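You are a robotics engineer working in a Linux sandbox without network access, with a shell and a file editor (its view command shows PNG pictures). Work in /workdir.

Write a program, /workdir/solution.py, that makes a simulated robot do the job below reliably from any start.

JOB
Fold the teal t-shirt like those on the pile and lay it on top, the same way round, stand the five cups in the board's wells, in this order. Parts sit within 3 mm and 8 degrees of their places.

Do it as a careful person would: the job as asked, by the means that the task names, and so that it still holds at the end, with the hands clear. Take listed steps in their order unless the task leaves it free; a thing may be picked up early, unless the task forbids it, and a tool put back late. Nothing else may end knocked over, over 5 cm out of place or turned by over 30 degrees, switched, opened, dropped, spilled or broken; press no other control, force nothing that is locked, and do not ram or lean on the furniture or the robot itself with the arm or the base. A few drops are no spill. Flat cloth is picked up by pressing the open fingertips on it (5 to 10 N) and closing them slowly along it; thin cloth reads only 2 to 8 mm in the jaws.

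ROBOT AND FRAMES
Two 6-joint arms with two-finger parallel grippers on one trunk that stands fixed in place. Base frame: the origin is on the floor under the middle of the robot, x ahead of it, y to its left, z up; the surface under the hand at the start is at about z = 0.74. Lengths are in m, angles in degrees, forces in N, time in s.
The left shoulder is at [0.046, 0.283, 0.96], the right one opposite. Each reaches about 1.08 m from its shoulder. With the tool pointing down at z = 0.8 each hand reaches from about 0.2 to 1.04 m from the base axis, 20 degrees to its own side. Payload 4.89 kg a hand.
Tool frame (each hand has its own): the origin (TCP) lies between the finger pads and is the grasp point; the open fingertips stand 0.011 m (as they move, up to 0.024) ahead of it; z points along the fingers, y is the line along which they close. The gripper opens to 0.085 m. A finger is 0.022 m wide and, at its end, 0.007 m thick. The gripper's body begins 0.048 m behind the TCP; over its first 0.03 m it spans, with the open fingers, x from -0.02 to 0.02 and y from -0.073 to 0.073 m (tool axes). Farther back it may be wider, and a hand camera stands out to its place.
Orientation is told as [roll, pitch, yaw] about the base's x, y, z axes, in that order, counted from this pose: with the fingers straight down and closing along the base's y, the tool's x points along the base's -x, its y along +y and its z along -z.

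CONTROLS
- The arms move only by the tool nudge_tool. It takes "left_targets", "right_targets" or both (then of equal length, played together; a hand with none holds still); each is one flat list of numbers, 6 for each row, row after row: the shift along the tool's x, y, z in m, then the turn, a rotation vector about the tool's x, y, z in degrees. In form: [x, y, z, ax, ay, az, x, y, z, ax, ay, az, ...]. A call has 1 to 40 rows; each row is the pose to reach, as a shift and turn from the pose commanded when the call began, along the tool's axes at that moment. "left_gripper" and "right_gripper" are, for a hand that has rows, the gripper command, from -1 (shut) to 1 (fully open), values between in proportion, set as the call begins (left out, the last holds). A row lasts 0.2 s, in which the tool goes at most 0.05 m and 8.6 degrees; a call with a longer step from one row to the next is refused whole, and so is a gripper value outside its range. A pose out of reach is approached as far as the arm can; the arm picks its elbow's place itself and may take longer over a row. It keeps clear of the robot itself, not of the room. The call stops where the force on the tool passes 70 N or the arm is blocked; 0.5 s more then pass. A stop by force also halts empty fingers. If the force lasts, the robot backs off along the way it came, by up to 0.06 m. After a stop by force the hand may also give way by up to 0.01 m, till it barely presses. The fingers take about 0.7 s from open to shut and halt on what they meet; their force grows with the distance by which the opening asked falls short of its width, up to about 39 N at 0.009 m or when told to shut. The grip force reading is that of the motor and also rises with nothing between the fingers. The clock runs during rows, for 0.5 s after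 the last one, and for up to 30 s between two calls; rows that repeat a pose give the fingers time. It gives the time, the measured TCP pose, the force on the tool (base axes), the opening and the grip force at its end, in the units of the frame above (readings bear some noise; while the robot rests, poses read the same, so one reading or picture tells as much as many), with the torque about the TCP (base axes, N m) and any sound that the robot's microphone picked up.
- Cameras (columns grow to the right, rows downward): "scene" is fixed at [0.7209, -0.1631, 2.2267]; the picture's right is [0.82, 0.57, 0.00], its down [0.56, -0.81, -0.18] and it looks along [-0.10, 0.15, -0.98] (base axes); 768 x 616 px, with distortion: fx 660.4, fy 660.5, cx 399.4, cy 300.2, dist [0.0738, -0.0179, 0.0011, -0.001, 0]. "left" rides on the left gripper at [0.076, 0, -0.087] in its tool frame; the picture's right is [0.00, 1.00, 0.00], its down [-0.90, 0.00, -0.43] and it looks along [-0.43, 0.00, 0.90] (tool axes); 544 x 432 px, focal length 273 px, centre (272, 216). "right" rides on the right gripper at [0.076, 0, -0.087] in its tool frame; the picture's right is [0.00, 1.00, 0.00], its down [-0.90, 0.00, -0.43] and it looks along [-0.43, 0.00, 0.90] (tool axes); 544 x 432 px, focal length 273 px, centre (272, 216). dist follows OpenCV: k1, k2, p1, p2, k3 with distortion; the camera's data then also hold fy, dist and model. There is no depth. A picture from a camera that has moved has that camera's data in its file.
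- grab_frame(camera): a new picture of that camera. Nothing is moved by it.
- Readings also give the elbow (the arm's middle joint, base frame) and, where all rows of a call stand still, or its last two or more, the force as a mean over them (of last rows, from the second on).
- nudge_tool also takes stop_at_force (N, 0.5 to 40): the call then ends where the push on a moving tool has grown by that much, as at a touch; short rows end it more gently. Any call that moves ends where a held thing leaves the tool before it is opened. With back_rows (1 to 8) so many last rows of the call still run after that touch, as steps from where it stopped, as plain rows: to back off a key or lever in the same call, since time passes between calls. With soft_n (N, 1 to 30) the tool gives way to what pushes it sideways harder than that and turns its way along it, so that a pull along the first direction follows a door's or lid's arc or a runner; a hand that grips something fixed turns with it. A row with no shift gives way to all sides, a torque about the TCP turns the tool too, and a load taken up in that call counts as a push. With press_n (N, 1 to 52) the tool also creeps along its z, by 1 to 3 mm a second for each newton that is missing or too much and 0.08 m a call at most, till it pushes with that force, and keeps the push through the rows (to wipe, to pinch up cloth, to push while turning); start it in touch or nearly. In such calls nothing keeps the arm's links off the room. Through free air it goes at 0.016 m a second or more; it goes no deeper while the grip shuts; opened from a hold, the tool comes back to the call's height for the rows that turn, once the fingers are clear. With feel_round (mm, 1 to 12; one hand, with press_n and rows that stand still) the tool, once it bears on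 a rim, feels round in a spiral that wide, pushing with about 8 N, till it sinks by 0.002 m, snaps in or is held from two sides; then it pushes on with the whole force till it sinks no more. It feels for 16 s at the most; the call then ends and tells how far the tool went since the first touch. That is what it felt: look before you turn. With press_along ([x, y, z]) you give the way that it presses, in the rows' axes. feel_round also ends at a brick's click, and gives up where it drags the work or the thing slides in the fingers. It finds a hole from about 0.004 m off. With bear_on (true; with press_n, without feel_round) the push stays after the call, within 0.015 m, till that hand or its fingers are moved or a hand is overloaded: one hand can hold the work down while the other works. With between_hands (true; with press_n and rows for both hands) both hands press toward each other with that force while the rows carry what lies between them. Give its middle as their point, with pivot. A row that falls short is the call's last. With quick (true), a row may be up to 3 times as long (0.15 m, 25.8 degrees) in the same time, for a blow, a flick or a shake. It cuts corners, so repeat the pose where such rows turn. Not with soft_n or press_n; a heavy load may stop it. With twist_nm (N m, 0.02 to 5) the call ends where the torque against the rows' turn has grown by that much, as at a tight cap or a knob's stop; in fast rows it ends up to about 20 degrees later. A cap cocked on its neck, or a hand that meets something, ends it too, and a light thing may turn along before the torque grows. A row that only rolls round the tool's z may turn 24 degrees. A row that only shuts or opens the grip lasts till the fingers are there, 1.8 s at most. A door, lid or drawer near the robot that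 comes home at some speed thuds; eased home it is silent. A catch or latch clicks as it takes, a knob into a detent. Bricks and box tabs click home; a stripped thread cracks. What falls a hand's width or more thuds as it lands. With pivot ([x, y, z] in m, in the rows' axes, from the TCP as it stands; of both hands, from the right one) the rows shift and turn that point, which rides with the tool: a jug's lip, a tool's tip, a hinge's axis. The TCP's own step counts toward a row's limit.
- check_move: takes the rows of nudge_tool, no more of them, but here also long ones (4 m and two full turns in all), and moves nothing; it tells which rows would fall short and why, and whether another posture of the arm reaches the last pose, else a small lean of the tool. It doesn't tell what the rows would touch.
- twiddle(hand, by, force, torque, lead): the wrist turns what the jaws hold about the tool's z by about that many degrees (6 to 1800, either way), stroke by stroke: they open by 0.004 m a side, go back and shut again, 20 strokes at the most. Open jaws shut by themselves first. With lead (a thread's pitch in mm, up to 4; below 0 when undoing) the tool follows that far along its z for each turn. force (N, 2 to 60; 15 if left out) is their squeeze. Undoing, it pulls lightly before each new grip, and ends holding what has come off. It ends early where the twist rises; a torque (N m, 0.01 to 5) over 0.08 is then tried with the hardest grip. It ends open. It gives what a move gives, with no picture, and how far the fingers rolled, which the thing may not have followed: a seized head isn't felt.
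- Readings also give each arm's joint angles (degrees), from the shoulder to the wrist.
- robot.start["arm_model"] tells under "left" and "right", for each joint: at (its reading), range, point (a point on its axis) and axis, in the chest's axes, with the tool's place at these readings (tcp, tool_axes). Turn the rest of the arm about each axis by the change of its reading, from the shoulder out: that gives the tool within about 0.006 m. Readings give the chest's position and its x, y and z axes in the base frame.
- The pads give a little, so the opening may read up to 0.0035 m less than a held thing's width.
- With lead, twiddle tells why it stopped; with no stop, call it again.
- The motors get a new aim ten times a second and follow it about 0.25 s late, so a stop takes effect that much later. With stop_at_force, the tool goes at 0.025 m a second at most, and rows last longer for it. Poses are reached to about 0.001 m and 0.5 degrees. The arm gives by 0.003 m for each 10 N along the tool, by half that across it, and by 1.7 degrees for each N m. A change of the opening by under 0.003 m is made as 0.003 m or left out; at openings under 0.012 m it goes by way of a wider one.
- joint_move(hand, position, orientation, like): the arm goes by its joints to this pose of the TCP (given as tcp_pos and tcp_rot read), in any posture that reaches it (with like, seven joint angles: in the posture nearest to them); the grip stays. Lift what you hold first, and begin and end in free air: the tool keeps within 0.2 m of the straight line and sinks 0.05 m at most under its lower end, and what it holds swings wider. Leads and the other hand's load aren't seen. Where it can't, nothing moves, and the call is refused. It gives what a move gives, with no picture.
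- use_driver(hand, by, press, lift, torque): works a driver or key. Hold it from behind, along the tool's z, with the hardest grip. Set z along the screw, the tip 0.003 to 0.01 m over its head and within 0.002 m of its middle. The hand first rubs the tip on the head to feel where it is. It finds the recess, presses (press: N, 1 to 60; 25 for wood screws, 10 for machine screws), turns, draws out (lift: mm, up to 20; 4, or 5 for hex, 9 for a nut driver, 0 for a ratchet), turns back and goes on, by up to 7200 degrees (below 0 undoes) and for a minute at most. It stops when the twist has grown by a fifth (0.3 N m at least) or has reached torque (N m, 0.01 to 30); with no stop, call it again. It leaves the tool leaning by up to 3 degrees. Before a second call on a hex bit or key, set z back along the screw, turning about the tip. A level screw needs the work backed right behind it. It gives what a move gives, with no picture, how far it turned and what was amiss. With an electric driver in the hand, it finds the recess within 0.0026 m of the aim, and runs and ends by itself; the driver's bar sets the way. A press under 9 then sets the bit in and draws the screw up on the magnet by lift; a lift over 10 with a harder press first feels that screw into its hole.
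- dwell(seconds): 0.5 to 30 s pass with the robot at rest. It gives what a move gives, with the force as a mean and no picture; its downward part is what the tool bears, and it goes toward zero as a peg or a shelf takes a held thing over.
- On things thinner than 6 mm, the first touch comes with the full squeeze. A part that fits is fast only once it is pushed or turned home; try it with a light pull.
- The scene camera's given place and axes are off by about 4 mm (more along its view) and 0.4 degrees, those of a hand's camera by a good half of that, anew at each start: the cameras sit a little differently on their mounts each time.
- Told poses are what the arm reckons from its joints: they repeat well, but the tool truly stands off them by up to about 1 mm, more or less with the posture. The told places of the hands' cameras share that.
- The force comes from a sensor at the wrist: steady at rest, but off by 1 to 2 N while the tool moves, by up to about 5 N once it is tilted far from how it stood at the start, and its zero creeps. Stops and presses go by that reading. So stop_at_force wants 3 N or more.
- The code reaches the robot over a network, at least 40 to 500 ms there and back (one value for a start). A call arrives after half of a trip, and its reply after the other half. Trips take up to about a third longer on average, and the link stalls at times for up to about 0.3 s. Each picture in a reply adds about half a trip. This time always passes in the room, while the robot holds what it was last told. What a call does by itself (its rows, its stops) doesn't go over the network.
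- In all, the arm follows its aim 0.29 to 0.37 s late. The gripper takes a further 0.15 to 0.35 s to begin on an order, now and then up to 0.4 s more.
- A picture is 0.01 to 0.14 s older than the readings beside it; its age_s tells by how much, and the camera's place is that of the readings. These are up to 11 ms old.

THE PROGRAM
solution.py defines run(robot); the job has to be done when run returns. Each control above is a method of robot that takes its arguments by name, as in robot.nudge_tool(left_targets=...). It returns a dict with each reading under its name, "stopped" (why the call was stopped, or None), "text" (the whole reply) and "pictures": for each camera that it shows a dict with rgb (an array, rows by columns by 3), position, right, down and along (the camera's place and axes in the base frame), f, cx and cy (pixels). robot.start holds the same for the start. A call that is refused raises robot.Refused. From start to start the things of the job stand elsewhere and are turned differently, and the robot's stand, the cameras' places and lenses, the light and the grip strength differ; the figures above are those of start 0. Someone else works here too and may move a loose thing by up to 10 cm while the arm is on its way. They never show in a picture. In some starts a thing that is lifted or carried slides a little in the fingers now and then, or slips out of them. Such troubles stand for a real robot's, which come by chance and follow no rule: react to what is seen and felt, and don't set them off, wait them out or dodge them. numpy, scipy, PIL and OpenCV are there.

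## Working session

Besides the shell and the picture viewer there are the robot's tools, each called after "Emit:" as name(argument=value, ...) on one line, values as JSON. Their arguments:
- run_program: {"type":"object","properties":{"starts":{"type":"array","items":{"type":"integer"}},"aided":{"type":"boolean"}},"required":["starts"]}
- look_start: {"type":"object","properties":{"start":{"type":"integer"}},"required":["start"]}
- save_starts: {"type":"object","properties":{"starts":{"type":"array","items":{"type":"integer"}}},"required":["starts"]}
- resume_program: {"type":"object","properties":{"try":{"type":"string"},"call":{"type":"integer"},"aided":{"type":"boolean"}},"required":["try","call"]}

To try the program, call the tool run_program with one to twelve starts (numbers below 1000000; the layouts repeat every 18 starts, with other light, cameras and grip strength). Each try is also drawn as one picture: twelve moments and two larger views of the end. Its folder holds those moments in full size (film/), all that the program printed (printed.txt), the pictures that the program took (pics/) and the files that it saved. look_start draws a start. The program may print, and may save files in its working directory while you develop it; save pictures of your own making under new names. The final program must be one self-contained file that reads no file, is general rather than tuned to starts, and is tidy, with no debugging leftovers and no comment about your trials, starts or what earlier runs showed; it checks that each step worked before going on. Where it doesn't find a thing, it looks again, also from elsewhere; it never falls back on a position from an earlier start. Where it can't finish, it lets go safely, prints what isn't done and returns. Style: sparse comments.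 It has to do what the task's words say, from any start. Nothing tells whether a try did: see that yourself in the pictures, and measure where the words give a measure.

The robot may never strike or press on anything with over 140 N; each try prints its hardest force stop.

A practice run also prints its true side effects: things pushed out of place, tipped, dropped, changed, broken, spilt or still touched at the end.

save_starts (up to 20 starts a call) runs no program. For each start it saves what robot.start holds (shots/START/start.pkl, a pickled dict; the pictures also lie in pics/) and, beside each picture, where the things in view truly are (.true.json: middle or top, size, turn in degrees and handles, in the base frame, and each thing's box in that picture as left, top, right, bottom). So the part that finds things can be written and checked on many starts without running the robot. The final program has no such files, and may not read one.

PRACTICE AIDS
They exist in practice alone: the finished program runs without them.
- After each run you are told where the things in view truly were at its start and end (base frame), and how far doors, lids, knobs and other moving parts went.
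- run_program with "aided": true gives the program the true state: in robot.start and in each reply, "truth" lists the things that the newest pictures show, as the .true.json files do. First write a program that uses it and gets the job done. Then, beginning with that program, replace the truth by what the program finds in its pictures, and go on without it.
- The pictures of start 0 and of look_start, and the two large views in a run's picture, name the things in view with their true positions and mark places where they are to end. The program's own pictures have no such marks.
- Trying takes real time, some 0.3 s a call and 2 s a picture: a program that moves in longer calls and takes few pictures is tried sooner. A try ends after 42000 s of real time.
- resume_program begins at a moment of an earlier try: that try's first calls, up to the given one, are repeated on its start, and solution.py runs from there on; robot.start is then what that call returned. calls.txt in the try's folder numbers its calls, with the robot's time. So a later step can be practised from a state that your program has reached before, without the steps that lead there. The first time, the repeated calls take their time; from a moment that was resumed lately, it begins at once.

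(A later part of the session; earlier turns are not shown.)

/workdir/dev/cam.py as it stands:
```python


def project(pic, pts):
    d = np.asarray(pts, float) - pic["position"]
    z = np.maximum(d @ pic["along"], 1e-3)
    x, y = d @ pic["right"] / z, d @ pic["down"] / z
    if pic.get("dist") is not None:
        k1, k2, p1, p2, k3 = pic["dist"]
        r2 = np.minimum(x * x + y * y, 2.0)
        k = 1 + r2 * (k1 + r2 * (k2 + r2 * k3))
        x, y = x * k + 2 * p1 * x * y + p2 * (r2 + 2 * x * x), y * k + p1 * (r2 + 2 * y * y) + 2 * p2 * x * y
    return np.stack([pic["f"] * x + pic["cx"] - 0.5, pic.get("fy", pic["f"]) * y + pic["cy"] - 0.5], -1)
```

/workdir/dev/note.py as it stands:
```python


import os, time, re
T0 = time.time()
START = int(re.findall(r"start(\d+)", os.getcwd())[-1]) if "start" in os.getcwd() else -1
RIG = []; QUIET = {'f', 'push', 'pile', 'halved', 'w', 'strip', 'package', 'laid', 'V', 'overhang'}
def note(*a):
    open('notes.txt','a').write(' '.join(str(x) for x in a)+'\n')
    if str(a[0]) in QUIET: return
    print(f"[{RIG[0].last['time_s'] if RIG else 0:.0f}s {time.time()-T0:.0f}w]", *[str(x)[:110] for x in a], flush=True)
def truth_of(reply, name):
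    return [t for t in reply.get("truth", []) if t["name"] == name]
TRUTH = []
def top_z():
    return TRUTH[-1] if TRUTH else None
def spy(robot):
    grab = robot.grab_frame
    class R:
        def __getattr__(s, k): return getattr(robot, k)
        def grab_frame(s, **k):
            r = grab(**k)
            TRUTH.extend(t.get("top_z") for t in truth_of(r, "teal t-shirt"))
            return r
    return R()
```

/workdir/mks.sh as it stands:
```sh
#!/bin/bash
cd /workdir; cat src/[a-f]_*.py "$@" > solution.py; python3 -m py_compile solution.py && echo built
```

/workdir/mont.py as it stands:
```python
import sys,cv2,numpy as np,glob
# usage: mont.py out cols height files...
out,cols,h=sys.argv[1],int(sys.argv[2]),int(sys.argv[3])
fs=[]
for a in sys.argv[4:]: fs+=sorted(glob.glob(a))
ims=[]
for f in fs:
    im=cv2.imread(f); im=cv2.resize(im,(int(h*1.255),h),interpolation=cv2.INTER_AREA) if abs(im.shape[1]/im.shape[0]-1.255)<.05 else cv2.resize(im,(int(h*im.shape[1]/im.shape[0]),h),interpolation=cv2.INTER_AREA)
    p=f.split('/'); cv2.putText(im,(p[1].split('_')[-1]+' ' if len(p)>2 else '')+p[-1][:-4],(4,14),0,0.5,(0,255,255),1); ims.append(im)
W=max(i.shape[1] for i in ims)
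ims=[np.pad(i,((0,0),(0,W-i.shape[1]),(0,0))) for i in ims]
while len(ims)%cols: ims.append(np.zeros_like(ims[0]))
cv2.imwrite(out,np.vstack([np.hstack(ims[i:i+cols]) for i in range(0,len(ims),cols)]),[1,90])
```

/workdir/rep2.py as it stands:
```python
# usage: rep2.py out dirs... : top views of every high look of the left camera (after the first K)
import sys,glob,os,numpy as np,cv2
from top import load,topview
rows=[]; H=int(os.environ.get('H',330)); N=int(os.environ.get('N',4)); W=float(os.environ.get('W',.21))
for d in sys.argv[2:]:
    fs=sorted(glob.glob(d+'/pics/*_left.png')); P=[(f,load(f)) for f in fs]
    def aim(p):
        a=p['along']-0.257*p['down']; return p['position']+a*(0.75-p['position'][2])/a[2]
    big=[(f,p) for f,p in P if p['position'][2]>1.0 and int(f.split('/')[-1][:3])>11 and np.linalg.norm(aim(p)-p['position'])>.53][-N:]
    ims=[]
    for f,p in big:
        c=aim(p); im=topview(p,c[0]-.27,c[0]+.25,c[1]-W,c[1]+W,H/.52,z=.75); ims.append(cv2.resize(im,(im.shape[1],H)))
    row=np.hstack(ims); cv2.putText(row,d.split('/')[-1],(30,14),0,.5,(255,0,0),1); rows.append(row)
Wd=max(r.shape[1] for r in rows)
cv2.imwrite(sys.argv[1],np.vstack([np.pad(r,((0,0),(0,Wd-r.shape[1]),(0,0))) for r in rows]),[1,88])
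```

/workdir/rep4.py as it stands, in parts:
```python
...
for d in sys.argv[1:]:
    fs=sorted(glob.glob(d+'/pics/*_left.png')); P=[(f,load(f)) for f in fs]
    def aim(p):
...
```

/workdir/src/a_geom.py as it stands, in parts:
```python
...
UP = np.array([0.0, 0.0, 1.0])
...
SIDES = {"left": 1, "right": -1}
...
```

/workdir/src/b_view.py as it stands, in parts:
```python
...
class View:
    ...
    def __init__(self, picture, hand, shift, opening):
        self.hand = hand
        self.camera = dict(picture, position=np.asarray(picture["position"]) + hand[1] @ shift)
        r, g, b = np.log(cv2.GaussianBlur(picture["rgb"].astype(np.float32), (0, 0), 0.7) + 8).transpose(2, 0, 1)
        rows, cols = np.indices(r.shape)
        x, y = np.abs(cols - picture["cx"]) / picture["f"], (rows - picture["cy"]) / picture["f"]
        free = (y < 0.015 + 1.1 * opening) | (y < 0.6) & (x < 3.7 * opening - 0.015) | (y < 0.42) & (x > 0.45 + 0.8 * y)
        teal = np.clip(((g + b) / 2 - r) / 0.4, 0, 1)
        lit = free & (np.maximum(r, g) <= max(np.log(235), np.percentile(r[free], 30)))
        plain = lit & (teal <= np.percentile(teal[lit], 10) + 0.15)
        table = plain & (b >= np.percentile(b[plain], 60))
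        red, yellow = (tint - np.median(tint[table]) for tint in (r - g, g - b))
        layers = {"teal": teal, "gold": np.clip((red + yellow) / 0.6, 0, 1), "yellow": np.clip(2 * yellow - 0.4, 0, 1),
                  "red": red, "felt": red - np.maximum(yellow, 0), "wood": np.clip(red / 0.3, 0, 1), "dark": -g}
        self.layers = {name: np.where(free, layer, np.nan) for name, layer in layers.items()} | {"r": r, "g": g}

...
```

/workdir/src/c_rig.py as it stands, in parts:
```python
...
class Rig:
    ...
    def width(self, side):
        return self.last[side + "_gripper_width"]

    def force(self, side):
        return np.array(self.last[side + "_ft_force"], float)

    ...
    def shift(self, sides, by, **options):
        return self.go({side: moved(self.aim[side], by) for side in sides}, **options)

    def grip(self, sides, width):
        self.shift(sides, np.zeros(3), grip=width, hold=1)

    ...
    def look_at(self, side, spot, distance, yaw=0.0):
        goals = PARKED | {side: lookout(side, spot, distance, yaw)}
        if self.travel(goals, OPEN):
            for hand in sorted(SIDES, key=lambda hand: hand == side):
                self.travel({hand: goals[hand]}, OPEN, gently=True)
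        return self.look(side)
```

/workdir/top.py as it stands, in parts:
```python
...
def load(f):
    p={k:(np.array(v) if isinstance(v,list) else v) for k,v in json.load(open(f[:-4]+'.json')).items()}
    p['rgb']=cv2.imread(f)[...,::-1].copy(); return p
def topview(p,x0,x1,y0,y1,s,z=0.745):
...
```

View /workdir/v/m.jpg

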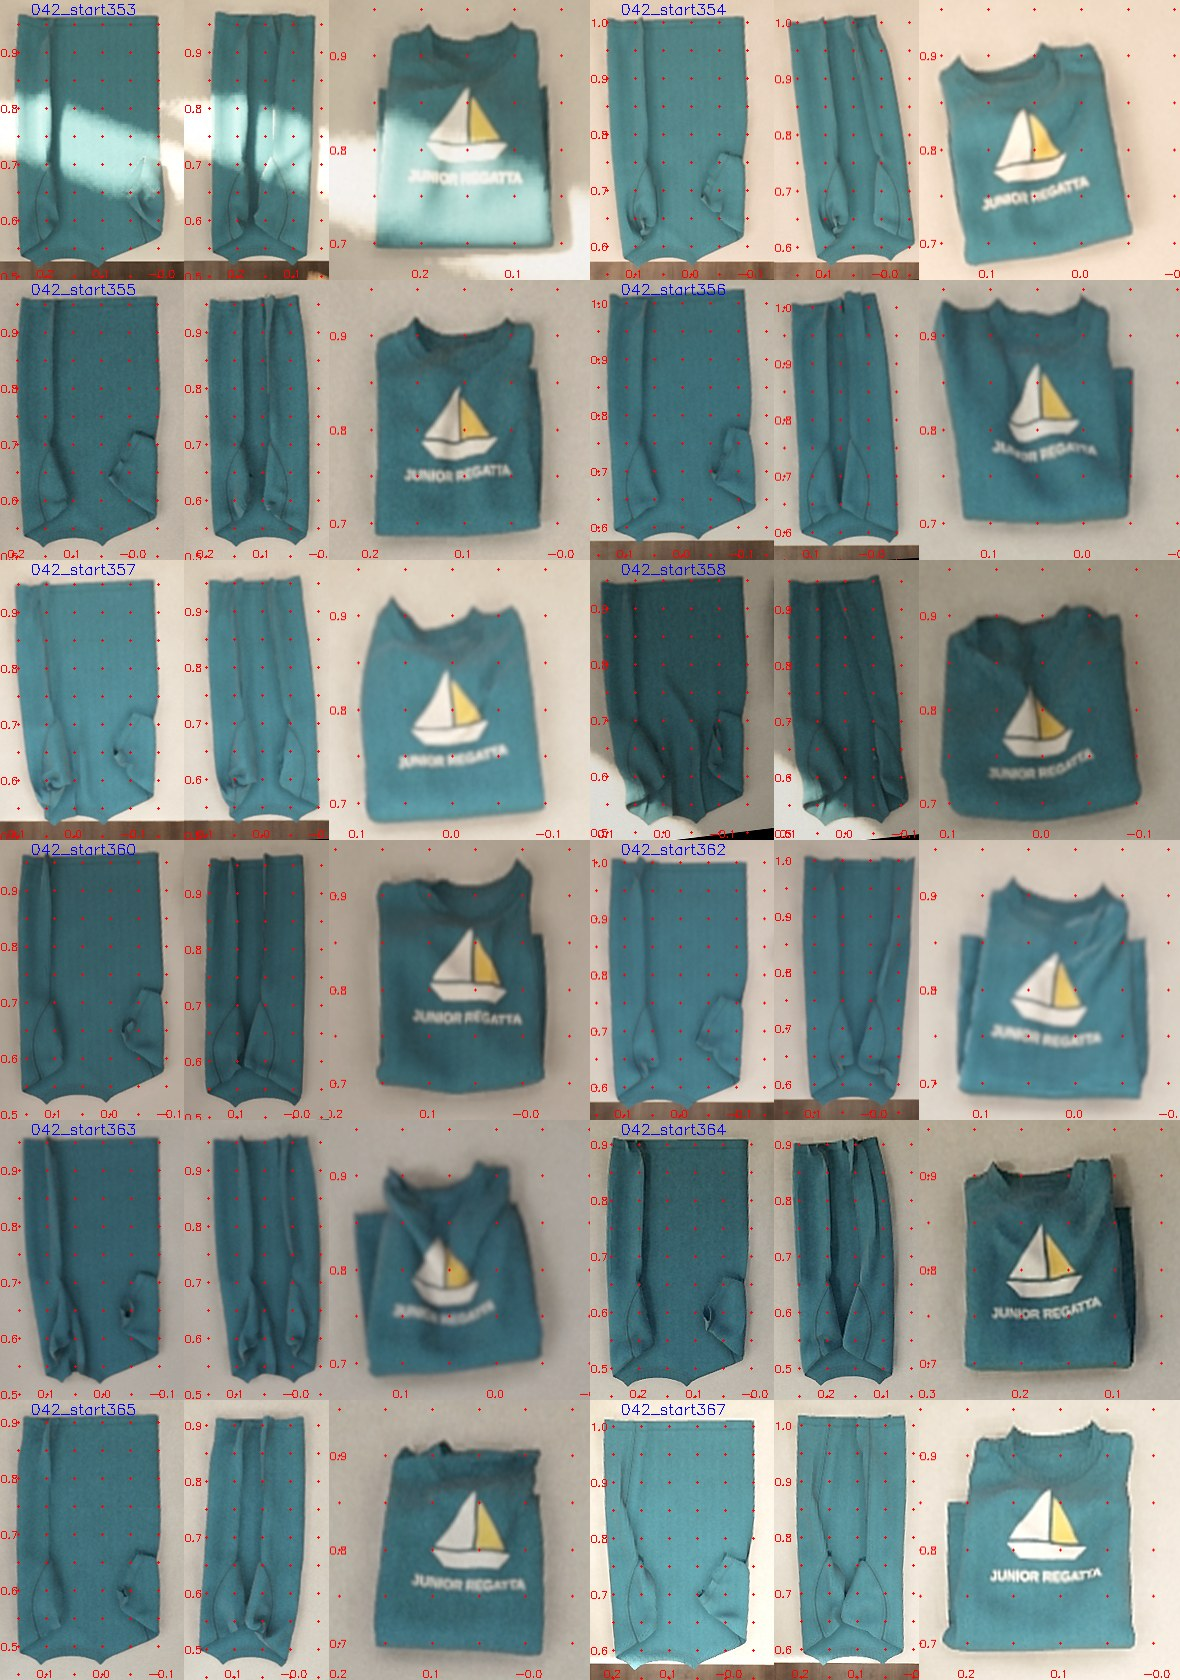

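```bash
cd /workdir && N=9 H=260 W=.27 python3 rep2.py v/m.jpg runs/042_start357 runs/042_start358 runs/042_start363 runs/042_start356 runs/042_start367
```

```text
(no output)
```

View /workdir/v/m.jpg

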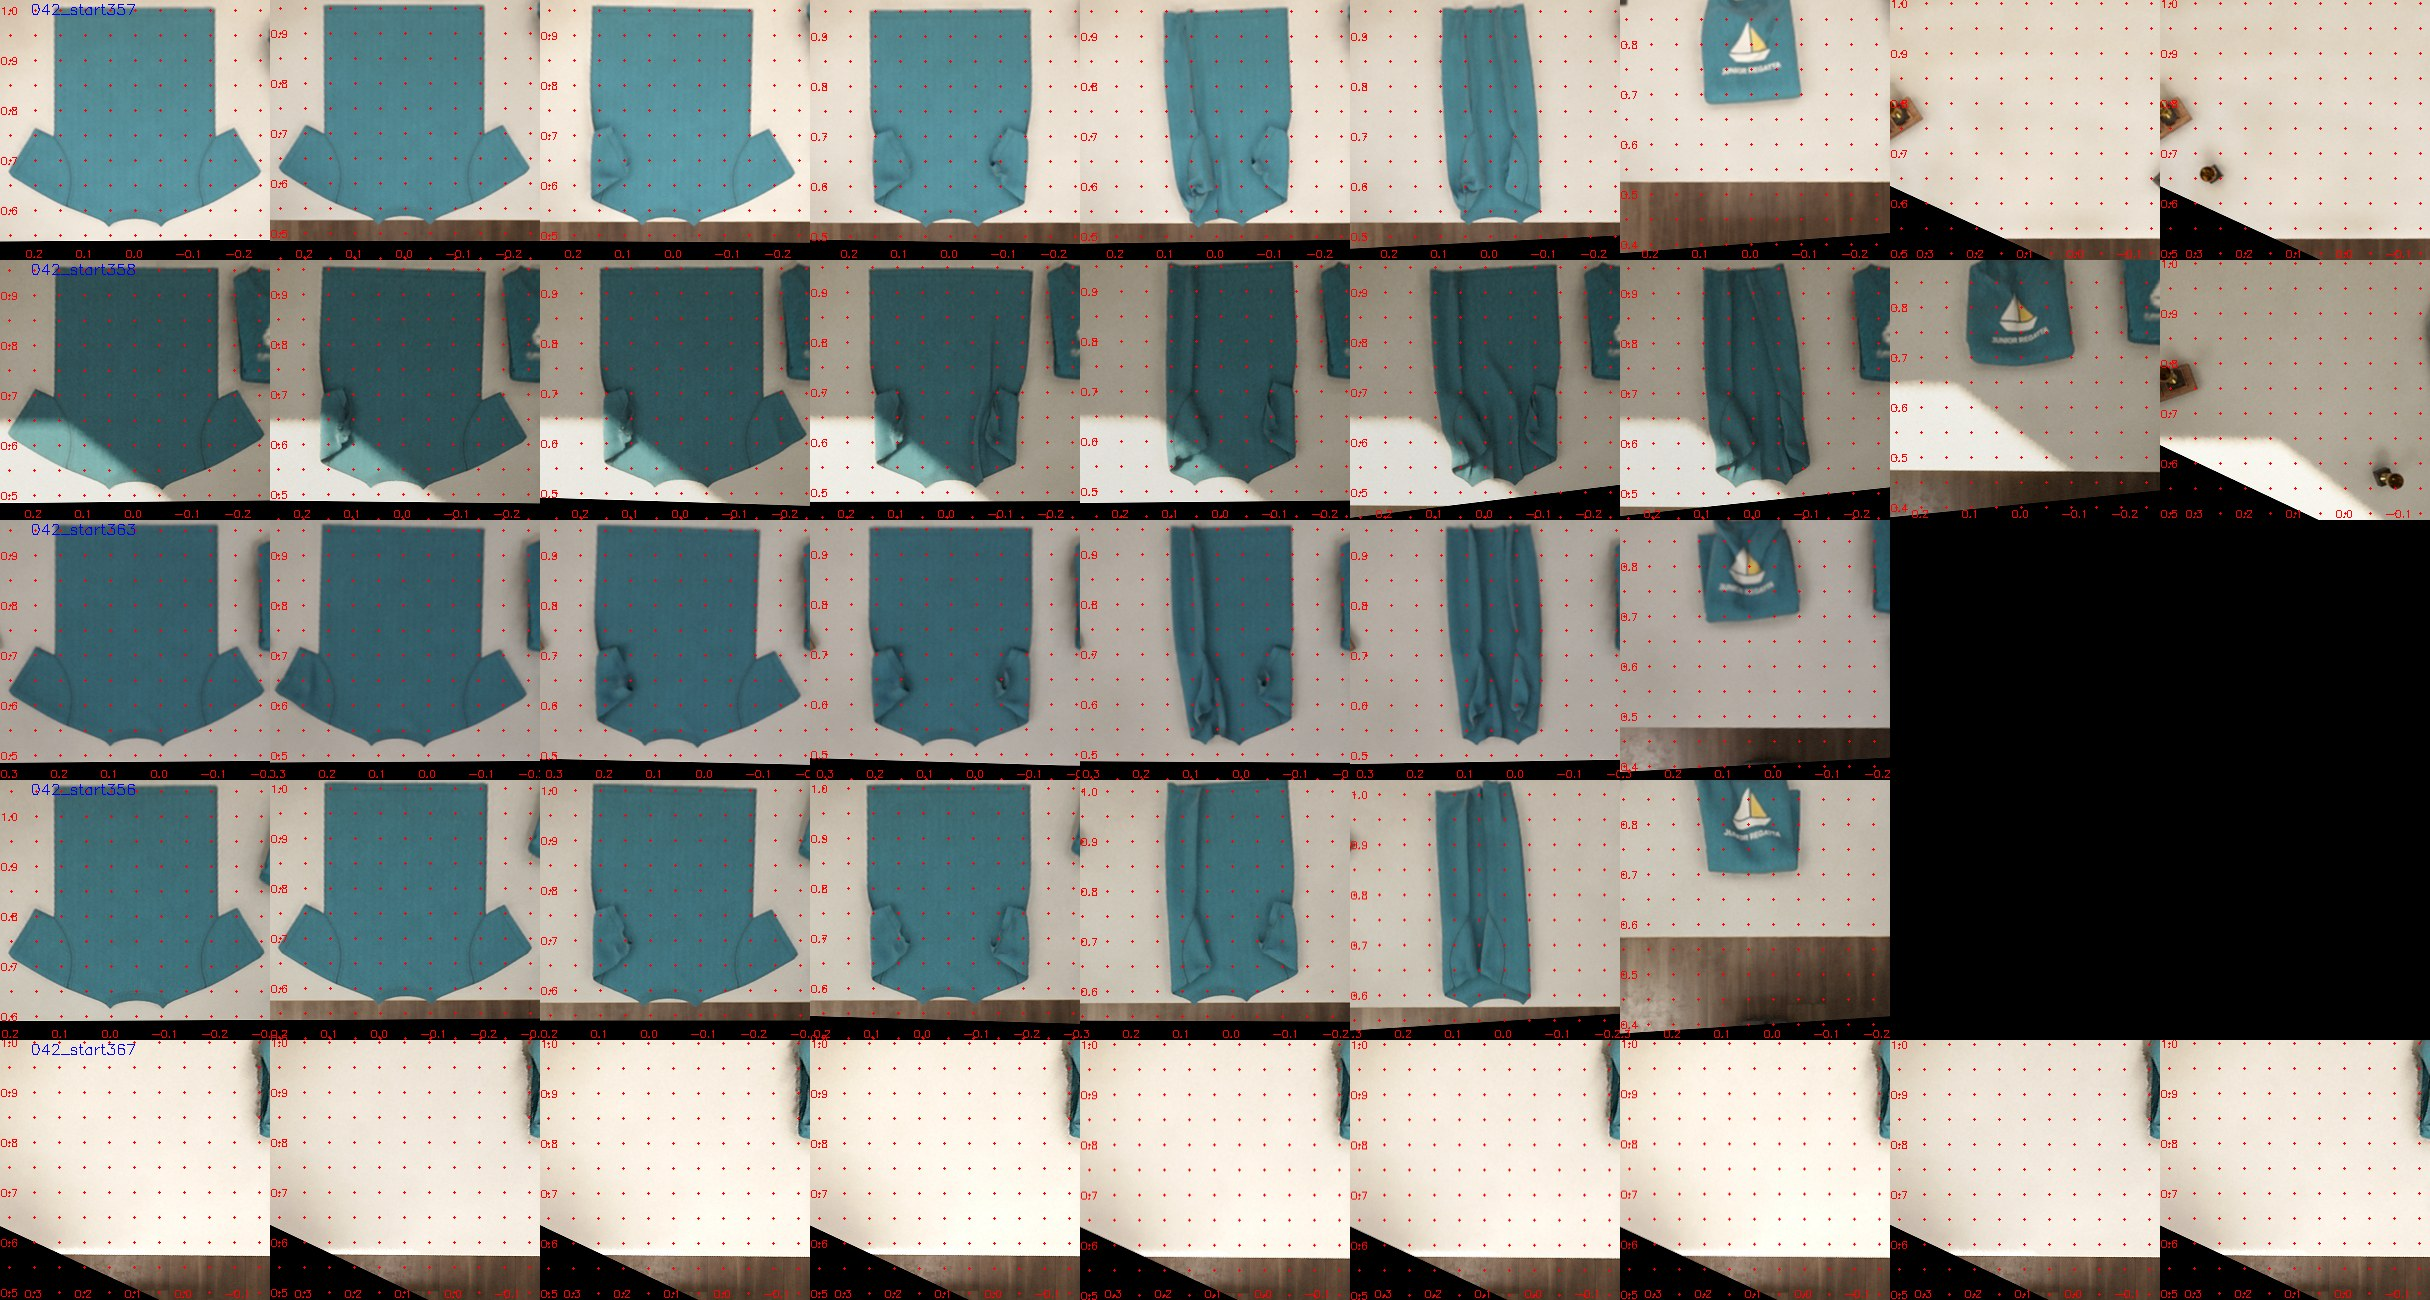

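```bash
cd /workdir && cat > rep5.py <<'E'
# usage: rep5.py dirs... -> v/m.jpg : shoulder end of first fold and strip
import sys,glob,os,numpy as np,cv2
from top import load,topview
cells=[]; H=170
for d in sys.argv[1:]:
    fs=sorted(glob.glob(d+'/pics/*_left.png')); P=[(f,load(f)) for f in fs]
    def aim(p):
        a=p['along']-0.257*p['down']; return p['position']+a*(0.75-p['position'][2])/a[2]
    big=[(f,p) for f,p in P if p['position'][2]>1.0 and int(f.split('/')[-1][:3])>11 and np.linalg.norm(aim(p)-p['position'])>.555]
    big=big[-2:] if os.environ.get('S') else big[-3:-1]
    ims=[]
    for k,(f,p) in enumerate(big):
        c=aim(p)
        im=topview(p,c[0]-.21,c[0]+.03,c[1]-(.12,.12)[k],c[1]+.15,H/.24,z=.75)
        g=im.astype(float); m=(g[...,1]>g[...,2]*1.2); im=np.clip(g*130/np.median(g[...,1][m]),0,255).astype(np.uint8)
        ims.append(cv2.resize(im,(190,H)))
    row=np.hstack(ims); cv2.putText(row,d.split('/')[-1],(30,14),0,.5,(255,0,0),1); cells.append(row)
while len(cells)%4: cells.append(cells[0]*0)
cv2.imwrite('v/m.jpg',np.vstack([np.hstack(cells[i:i+4]) for i in range(0,len(cells),4)]),[1,88])
E
python3 rep5.py runs/039_* runs/040_* runs/041_*
```

```text
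(no output)
```

View /workdir/v/m.jpg

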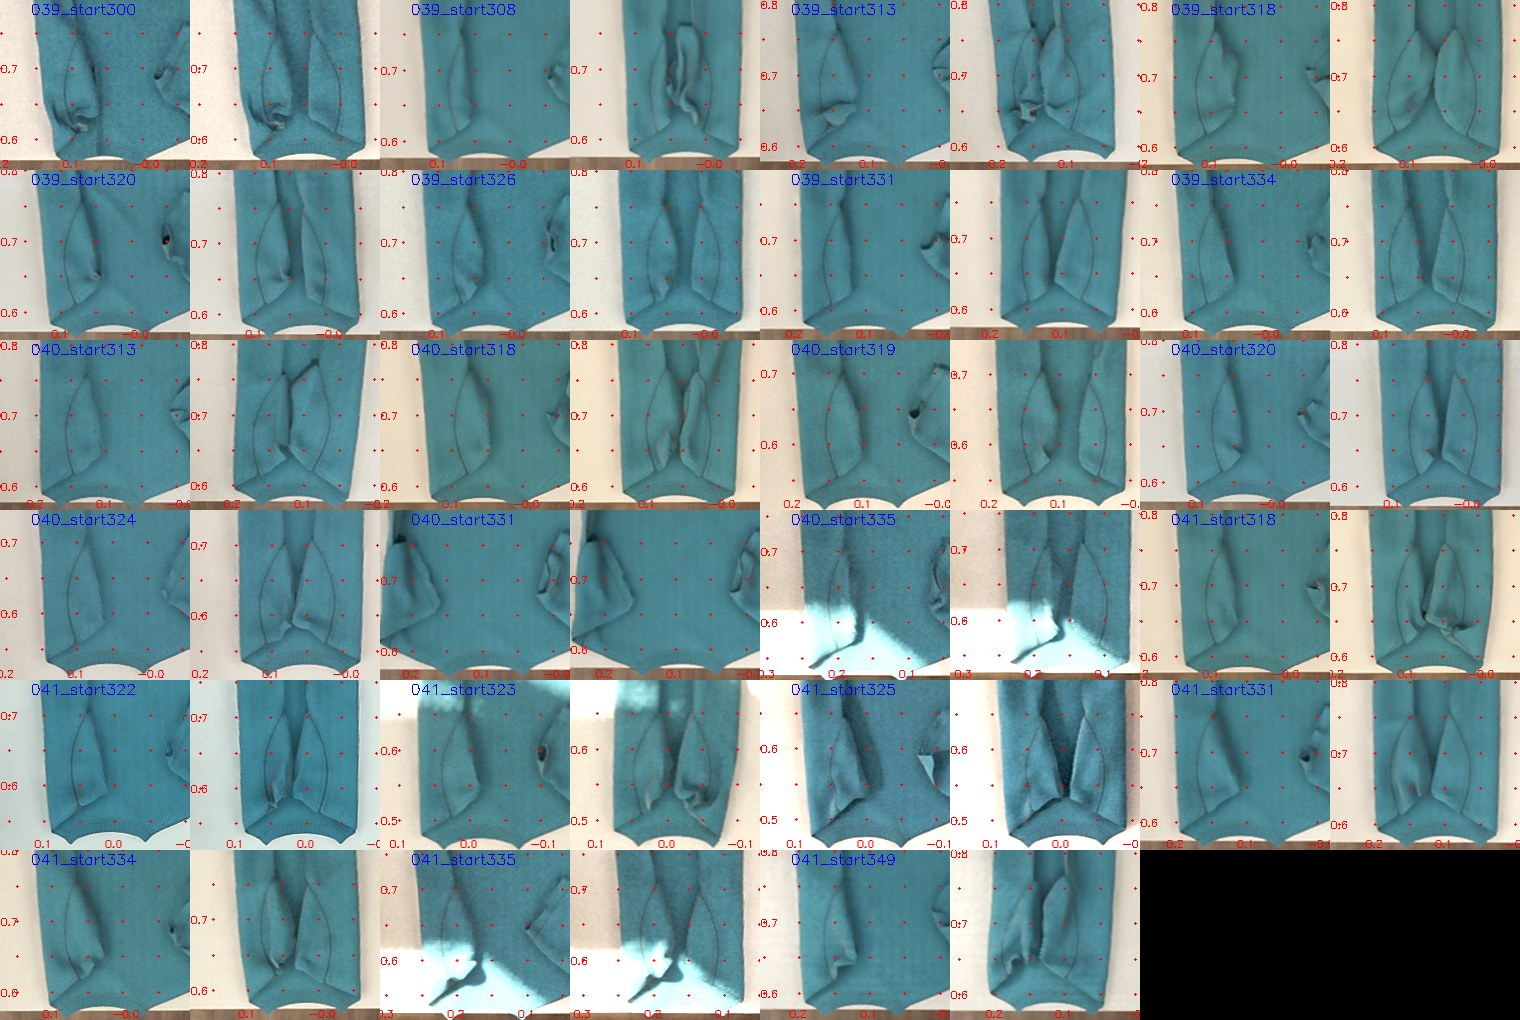

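```bash
cd /workdir; for n in 357 363 354 365; do echo == $n; awk '{printf "%s:%s%s ", $1,$2,substr($4,1,1)}' runs/042_start$n/calls.txt | cut -c1-900; echo; done; cat dev/t_res.py
```

```text
== 357
1:1.9n 2:2.2g 3:2.9g 4:4.6n 5:4.9g 6:5.4g 7:7.2n 8:7.5g 9:8.0g 10:14.1n 11:14.4g 12:17.0n 13:18.6n 14:18.9g 15:19.3g 16:20.8n 17:21.9n 18:24.4n 19:26.0n 20:28.0n 21:28.4g 22:30.8n 23:32.3n 24:32.6g 25:34.0n 26:35.1n 27:36.6n 28:42.5n 29:45.5n 30:47.2n 31:48.9n 32:50.4n 33:52.3n 34:52.7g 35:55.6n 36:57.0n 37:57.4g 38:58.8n 39:59.9n 40:65.8n 41:68.6n 42:70.5n 43:72.2n 44:73.6n 45:75.9n 46:76.3g 47:79.5n 48:80.9n 49:81.3g 50:81.8g 51:83.4n 52:84.5n 53:85.9n 54:91.8n 55:94.7n 56:96.6n 57:98.3n 58:99.8n 59:102.1n 60:102.4g 61:105.2n 62:106.7n 63:107.0g 64:107.5g 65:108.9n 66:110.0n 67:111.5n 68:113.2n 69:116.1n 70:118.0n 71:119.7n 72:121.1n 73:123.6n 74:124.0g 75:126.8n 76:128.1n 77:128.4g 78:128.9g 79:130.3n 80:131.4n 81:132.9n 82:138.8n 83:140.5n 84:144.7n 85:146.4n 86:148.1n 87:150.4n 88:153.7n 89:154.0g 90:156.6n 91:156.9g 92:159.4n 93:160.7n 94:165.0n 95:171.1n 96:172.6n 97:174.6n 98:174

== 363
1:1.8n 2:2.3g 3:3.0g 4:4.8n 5:5.3g 6:5.9g 7:7.9n 8:8.3g 9:9.0g 10:15.6n 11:16.1g 12:18.7n 13:20.4n 14:20.8g 15:22.5n 16:23.8n 17:25.6n 18:27.1n 19:28.8n 20:30.8n 21:31.2g 22:33.6n 23:35.3n 24:35.7g 25:37.4n 26:38.7n 27:44.7n 28:47.8n 29:49.6n 30:51.5n 31:53.1n 32:55.1n 33:55.6g 34:58.4n 35:60.1n 36:60.6g 37:62.3n 38:63.7n 39:69.8n 40:73.0n 41:74.8n 42:76.7n 43:78.3n 44:80.8n 45:81.2g 46:84.6n 47:86.3n 48:86.7g 49:87.3g 50:89.2n 51:90.4n 52:92.0n 53:98.2n 54:101.3n 55:103.1n 56:105.0n 57:106.6n 58:109.1n 59:109.5g 60:112.4n 61:114.1n 62:114.5g 63:115.2g 64:116.9n 65:118.1n 66:120.0n 67:126.0n 68:129.0n 69:130.9n 70:132.8n 71:134.5n 72:137.3n 73:137.7g 74:140.6n 75:142.1n 76:142.5g 77:143.2g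 78:144.8n 79:146.1n 80:147.8n 81:153.9n 82:155.8n 83:160.1n 84:161.9n 85:163.7n 86:165.4n 87:168.2n 88:168.7g 89:171.3n 90:171.8g 91:174.6n 92:175.0g 93:178.2n 94:179.6n 95:180.0g 96:180.6g 97:182.3n 9

== 354
1:1.7n 2:1.9g 3:2.3g 4:3.8n 5:4.0g 6:4.2g 7:6.9n 8:7.0g 9:7.3g 10:12.6n 11:12.8g 12:16.1n 13:17.6n 14:17.7g 15:18.0g 16:19.3n 17:20.4n 18:23.5n 19:24.9n 20:27.1n 21:27.3g 22:29.5n 23:30.9n 24:31.1g 25:32.4n 26:33.5n 27:39.3n 28:42.2n 29:43.8n 30:45.4n 31:46.9n 32:48.8n 33:48.9g 34:51.7n 35:53.2n 36:53.3g 37:54.6n 38:55.7n 39:57.1n 40:63.0n 41:65.8n 42:67.5n 43:69.1n 44:70.6n 45:73.0n 46:73.1g 47:76.0n 48:77.4n 49:77.6g 50:77.8g 51:79.2n 52:80.2n 53:81.6n 54:83.9n 55:86.7n 56:88.4n 57:90.0n 58:91.5n 59:93.7n 60:93.9g 61:96.8n 62:98.3n 63:98.4g 64:98.7g 65:100.0n 66:101.0n 67:102.5n 68:105.5n 69:108.4n 70:110.0n 71:111.7n 72:113.1n 73:115.7n 74:115.8g 75:118.5n 76:119.8n 77:119.9g 78:120.1g 79:121.5n 80:122.5n 81:124.0n 82:126.3n 83:128.4n 84:132.4n 85:134.1n 86:135.5n 87:136.9n 88:139.5n 89:139.6g 90:142.0n 91:142.2g 92:144.4n 93:145.6n 94:149.9n 95:155.7n 96:157.2n 97:159.2n 98:159.4g 99

== 365
1:1.8n 2:2.1g 3:2.7g 4:4.3n 5:4.6g 6:5.0g 7:6.9n 8:7.1g 9:7.7g 10:13.2n 11:13.5g 12:15.8n 13:17.3n 14:17.6g 15:19.0n 16:20.1n 17:26.0n 18:28.9n 19:30.6n 20:32.3n 21:33.8n 22:35.6n 23:35.9g 24:38.6n 25:40.1n 26:40.4g 27:41.9n 28:43.0n 29:45.6n 30:48.5n 31:50.2n 32:51.9n 33:53.4n 34:55.5n 35:55.8g 36:58.6n 37:60.1n 38:60.4g 39:60.8g 40:62.2n 41:63.4n 42:64.8n 43:70.7n 44:73.8n 45:75.5n 46:77.2n 47:78.7n 48:81.0n 49:81.3g 50:84.1n 51:85.6n 52:85.9g 53:86.3g 54:87.7n 55:88.8n 56:90.3n 57:92.8n 58:95.8n 59:97.5n 60:99.2n 61:100.7n 62:103.4n 63:103.7g 64:106.5n 65:108.0n 66:108.2g 67:108.6g 68:110.1n 69:111.1n 70:112.6n 71:114.1n 72:120.0n 73:121.9n 74:126.2n 75:128.0n 76:129.7n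 77:131.2n 78:134.0n 79:134.3g 80:136.7n 81:137.0g 82:139.5n 83:139.8g 84:142.4n 85:143.7n 86:144.0g 87:144.4g 88:145.8n 89:146.9n 90:148.4n 91:149.9n 92:151.4n 93:153.7n 94:156.2n 95:159.9n 96:163.2n 97:165.7n 98:167.4


def run(robot):
    rig = Rig(robot); RIG.append(rig)
    print(robot.start["text"][:1500])
    for s in SIDES: print(s, np.round(rig.aim[s][0], 3), np.round(tilt_and_yaw(rig.aim[s][1])))
    paths = {}
    for side, yaw, lean in (("left", 10, 35), ("right", 25, 44)):
        p, R = rig.aim[side]
        tip = p + TIP * R[:, 2] - 0.011 * abs(R[2, 0]) * UP
        paths[side] = arc((tip, R), tip + (0, 0.1, 0.012), 0.038, tool(yaw, lean))
    rows = {}
    for side, poses in paths.items():
        p0, R0 = rig.aim[side]
        rows[side + "_targets"] = [float(x) for p, R in poses for x in (*(R0.T @ (p - p0)), *turn_of(R0.T @ R))]
    print(robot.check_move(**rows)["text"][:1200])
    print(rig.follow(paths)); print(rig.last["text"][:1500])
```

```bash
cd /workdir && cat > dev/t_rel.py <<'E'


def run(robot):
    rig = Rig(robot); RIG.append(rig)
    sh = min(SIDES, key=lambda s: rig.aim[s][0][0]); hem = max(SIDES, key=lambda s: rig.aim[s][0][0])
    m = SIDES[hem]; inward = np.array([0, -m, 0.])
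    p = rig.aim[sh][0].copy()
    print(sh, rig.width(sh), rig.width(hem), np.round(rig.force(sh), 1), np.round(p, 3))
    variant(rig, robot, sh, hem, inward)
    rig.look_at("left", p + (0.1, -0.04 * m, 0), 0.45)


def variant(rig, robot, sh, hem, inward):
    robot.grab_frame(camera=sh)
    rig.grip(SIDES, 0.02)
    robot.grab_frame(camera=sh)
    for k in range(2):
        rig.shift(SIDES, 0.02 * inward, step=0.012); print(np.round(rig.force(sh), 1))
        robot.grab_frame(camera=sh)
    rig.shift(SIDES, 0.04 * UP)
    robot.grab_frame(camera=sh)
E
./mks.sh dev/note.py dev/t_rel.py
```

```text
built
```

Emit:
resume_program(try="042_start357", call=55, aided=true)

```text
start 357: the program ran to its end; ended at 108 s after 12 calls; force stops 0; side effects: none; picture: runs/045_start357/film.png
truly, at the start (base frame, m): teal t-shirt middle [0.784, 0.0, 0.742], its own corners (two of the hem, then the upper outer ends) [[1.015, 0.167, 0.742], [1.015, -0.166, 0.742], [0.669, -0.252, 0.743], [0.669, 0.252, 0.743]], the middle of its top edge [0.581, 0.0, 0.742], 100% lying open; prize board middle [0.721, 0.438, 0.75], turned -148.0 degrees; prize cup middle [0.58, -0.315, 0.771], turned 79.0 degrees; prize cup middle [0.677, -0.311, 0.771], turned -143.0 degrees; prize cup middle [0.578, -0.396, 0.771], turned -75.0 degrees; prize cup middle [0.657, -0.463, 0.771], turned -136.0 degrees; prize cup middle [0.585, -0.471, 0.771], turned -57.0 degrees
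truly, at the end (base frame, m): teal t-shirt middle [0.733, -0.019, 0.746], its own corners (two of the hem, then the upper outer ends) [[0.958, 0.051, 0.754], [0.968, -0.151, 0.743], [0.633, -0.081, 0.762], [0.603, 0.04, 0.745]], the middle of its top edge [0.535, -0.01, 0.75], 69% lying open; prize board middle [0.721, 0.438, 0.75], turned -148.0 degrees; prize cup middle [0.58, -0.315, 0.771], turned 79.0 degrees; prize cup middle [0.677, -0.311, 0.771], turned -143.0 degrees; prize cup middle [0.578, -0.396, 0.771], turned -75.0 degrees; prize cup middle [0.657, -0.463, 0.771], turned -136.0 degrees; prize cup middle [0.585, -0.471, 0.771], turned -57.0 degrees
right 0.0032 0.0024 [ 1.4 -0.1  2.2] [0.598 0.051 0.776]
[1.1 0.  0.2]
[ 1.  -0.7 -0.1]
```

Emit:
resume_program(try="042_start363", call=54, aided=true)

```text
start 363: the program ran to its end; ended at 115 s after 12 calls; force stops 0; side effects: none; picture: runs/046_start363/film.png
truly, at the start (base frame, m): teal t-shirt middle [0.734, 0.05, 0.742], its own corners (two of the hem, then the upper outer ends) [[0.966, 0.216, 0.742], [0.965, -0.117, 0.742], [0.619, -0.203, 0.743], [0.619, 0.302, 0.743]], the middle of its top edge [0.531, 0.05, 0.742], 100% lying open; prize board middle [0.67, 0.46, 0.75], turned -150.0 degrees; prize cup middle [0.523, -0.281, 0.771], turned -171.0 degrees; prize cup middle [0.642, -0.251, 0.771], turned -22.0 degrees; prize cup middle [0.58, -0.388, 0.771], turned 98.0 degrees; prize cup middle [0.588, -0.26, 0.771], turned -173.0 degrees; prize cup middle [0.615, -0.503, 0.771], turned 32.0 degrees; folded teal t-shirt middle [0.817, -0.274, 0.771], turned -89.0 degrees; folded teal t-shirt middle [0.812, -0.28, 0.75], turned -92.0 degrees
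truly, at the end (base frame, m): teal t-shirt middle [0.731, 0.031, 0.746], its own corners (two of the hem, then the upper outer ends) [[0.955, 0.102, 0.762], [0.965, -0.101, 0.742], [0.626, -0.042, 0.76], [0.608, 0.088, 0.747]], the middle of its top edge [0.537, 0.029, 0.742], 67% lying open; prize board middle [0.67, 0.46, 0.75], turned -150.0 degrees; prize cup middle [0.523, -0.281, 0.771], turned -171.0 degrees; prize cup middle [0.642, -0.251, 0.771], turned -22.0 degrees; prize cup middle [0.58, -0.388, 0.771], turned 98.0 degrees; prize cup middle [0.588, -0.26, 0.771], turned -173.0 degrees; prize cup middle [0.615, -0.503, 0.771], turned 32.0 degrees
right 0.0032 0.0028 [ 0.6 -1.6  2.4] [0.596 0.109 0.776]
[0.1 0.  0.8]
[-0.1 -0.9  0.7]
```

```bash
cd /workdir; ls runs/045_start357/pics/*.png runs/046_start363/pics/*.png | tr '\n' ' '; python3 mont.py v/m.jpg 6 260 $(ls runs/045_start357/pics/*.png | tail -6) $(ls runs/046_start363/pics/*.png | tail -6)
```

```text
runs/045_start357/pics/071_right.png runs/045_start357/pics/074_right.png runs/045_start357/pics/076_right.png runs/045_start357/pics/078_right.png runs/045_start357/pics/081_right.png runs/045_start357/pics/084_left.png runs/046_start363/pics/072_right.png runs/046_start363/pics/075_right.png runs/046_start363/pics/077_right.png runs/046_start363/pics/079_right.png runs/046_start363/pics/082_right.png runs/046_start363/pics/085_left.png 
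```

View /workdir/v/m.jpg

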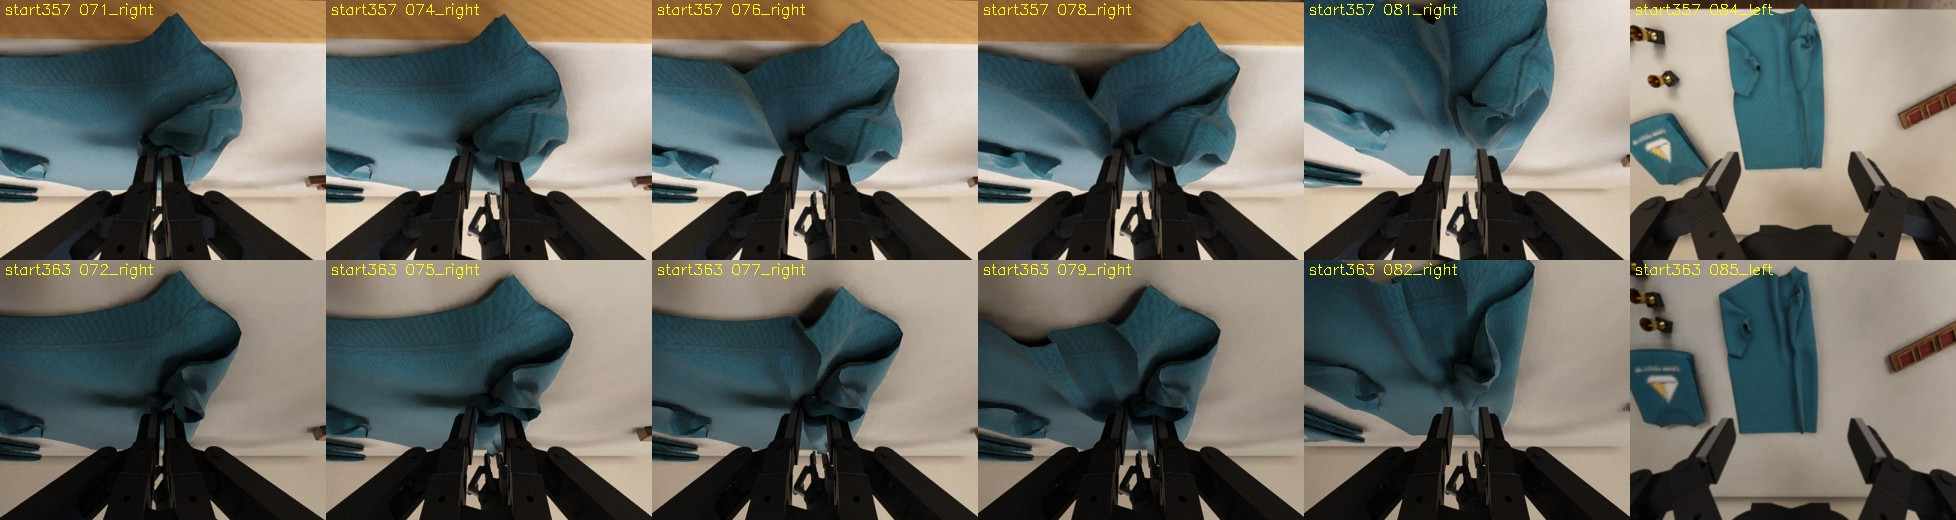

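```bash
cd /workdir && cat > dev/x.py <<'E'


def variant(rig, robot, sh, hem, inward):
    rig.shift([sh], 0.008 * UP)
    rig.grip(SIDES, 0.02)
    robot.grab_frame(camera=sh)
    rig.shift(SIDES, 0.04 * inward, step=0.012); print(np.round(rig.force(sh), 1))
    robot.grab_frame(camera=sh)
E
./mks.sh dev/note.py dev/t_rel.py dev/x.py
```

```text
built
```

Emit:
resume_program(try="042_start357", call=55, aided=true)

```text
start 357: the program ran to its end; ended at 105 s after 8 calls; force stops 0; side effects: none; picture: runs/047_start357/film.png
truly, at the start (base frame, m): teal t-shirt middle [0.784, 0.0, 0.742], its own corners (two of the hem, then the upper outer ends) [[1.015, 0.167, 0.742], [1.015, -0.166, 0.742], [0.669, -0.252, 0.743], [0.669, 0.252, 0.743]], the middle of its top edge [0.581, 0.0, 0.742], 100% lying open; prize board middle [0.721, 0.438, 0.75], turned -148.0 degrees; prize cup middle [0.58, -0.315, 0.771], turned 79.0 degrees; prize cup middle [0.677, -0.311, 0.771], turned -143.0 degrees; prize cup middle [0.578, -0.396, 0.771], turned -75.0 degrees; prize cup middle [0.657, -0.463, 0.771], turned -136.0 degrees; prize cup middle [0.585, -0.471, 0.771], turned -57.0 degrees
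truly, at the end (base frame, m): teal t-shirt middle [0.734, -0.014, 0.746], its own corners (two of the hem, then the upper outer ends) [[0.96, 0.048, 0.757], [0.967, -0.152, 0.743], [0.632, -0.078, 0.763], [0.605, 0.06, 0.745]], the middle of its top edge [0.532, 0.003, 0.742], 70% lying open; prize board middle [0.721, 0.438, 0.75], turned -148.0 degrees; prize cup middle [0.58, -0.315, 0.771], turned 79.0 degrees; prize cup middle [0.677, -0.311, 0.771], turned -143.0 degrees; prize cup middle [0.578, -0.396, 0.771], turned -75.0 degrees; prize cup middle [0.657, -0.463, 0.771], turned -136.0 degrees; prize cup middle [0.585, -0.471, 0.771], turned -57.0 degrees
right 0.0032 0.0024 [ 1.4 -0.1  2.2] [0.598 0.051 0.776]
[ 1.3 -0.2 -0.1]
```

Emit:
resume_program(try="042_start363", call=54, aided=true)

```text
start 363: the program ran to its end; ended at 113 s after 8 calls; force stops 0; side effects: none; picture: runs/048_start363/film.png
truly, at the start (base frame, m): teal t-shirt middle [0.734, 0.05, 0.742], its own corners (two of the hem, then the upper outer ends) [[0.966, 0.216, 0.742], [0.965, -0.117, 0.742], [0.619, -0.203, 0.743], [0.619, 0.302, 0.743]], the middle of its top edge [0.531, 0.05, 0.742], 100% lying open; prize board middle [0.67, 0.46, 0.75], turned -150.0 degrees; prize cup middle [0.523, -0.281, 0.771], turned -171.0 degrees; prize cup middle [0.642, -0.251, 0.771], turned -22.0 degrees; prize cup middle [0.58, -0.388, 0.771], turned 98.0 degrees; prize cup middle [0.588, -0.26, 0.771], turned -173.0 degrees; prize cup middle [0.615, -0.503, 0.771], turned 32.0 degrees; folded teal t-shirt middle [0.817, -0.274, 0.771], turned -89.0 degrees; folded teal t-shirt middle [0.812, -0.28, 0.75], turned -92.0 degrees
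truly, at the end (base frame, m): teal t-shirt middle [0.73, 0.041, 0.746], its own corners (two of the hem, then the upper outer ends) [[0.955, 0.097, 0.766], [0.963, -0.1, 0.742], [0.62, -0.034, 0.76], [0.608, 0.117, 0.748]], the middle of its top edge [0.529, 0.063, 0.742], 71% lying open; prize board middle [0.67, 0.46, 0.75], turned -150.0 degrees; prize cup middle [0.523, -0.281, 0.771], turned -171.0 degrees; prize cup middle [0.642, -0.251, 0.771], turned -22.0 degrees; prize cup middle [0.58, -0.388, 0.771], turned 98.0 degrees; prize cup middle [0.588, -0.26, 0.771], turned -173.0 degrees; prize cup middle [0.615, -0.503, 0.771], turned 32.0 degrees
right 0.0032 0.0028 [ 0.6 -1.6  2.4] [0.596 0.109 0.776]
[-0.1 -0.4 -0.1]
```

```bash
cd /workdir; python3 mont.py v/m.jpg 3 400 $(for d in $(ls -d runs/* | tail -2); do ls $d/pics/*.png | tail -3; done)
```

```text
(no output)
```

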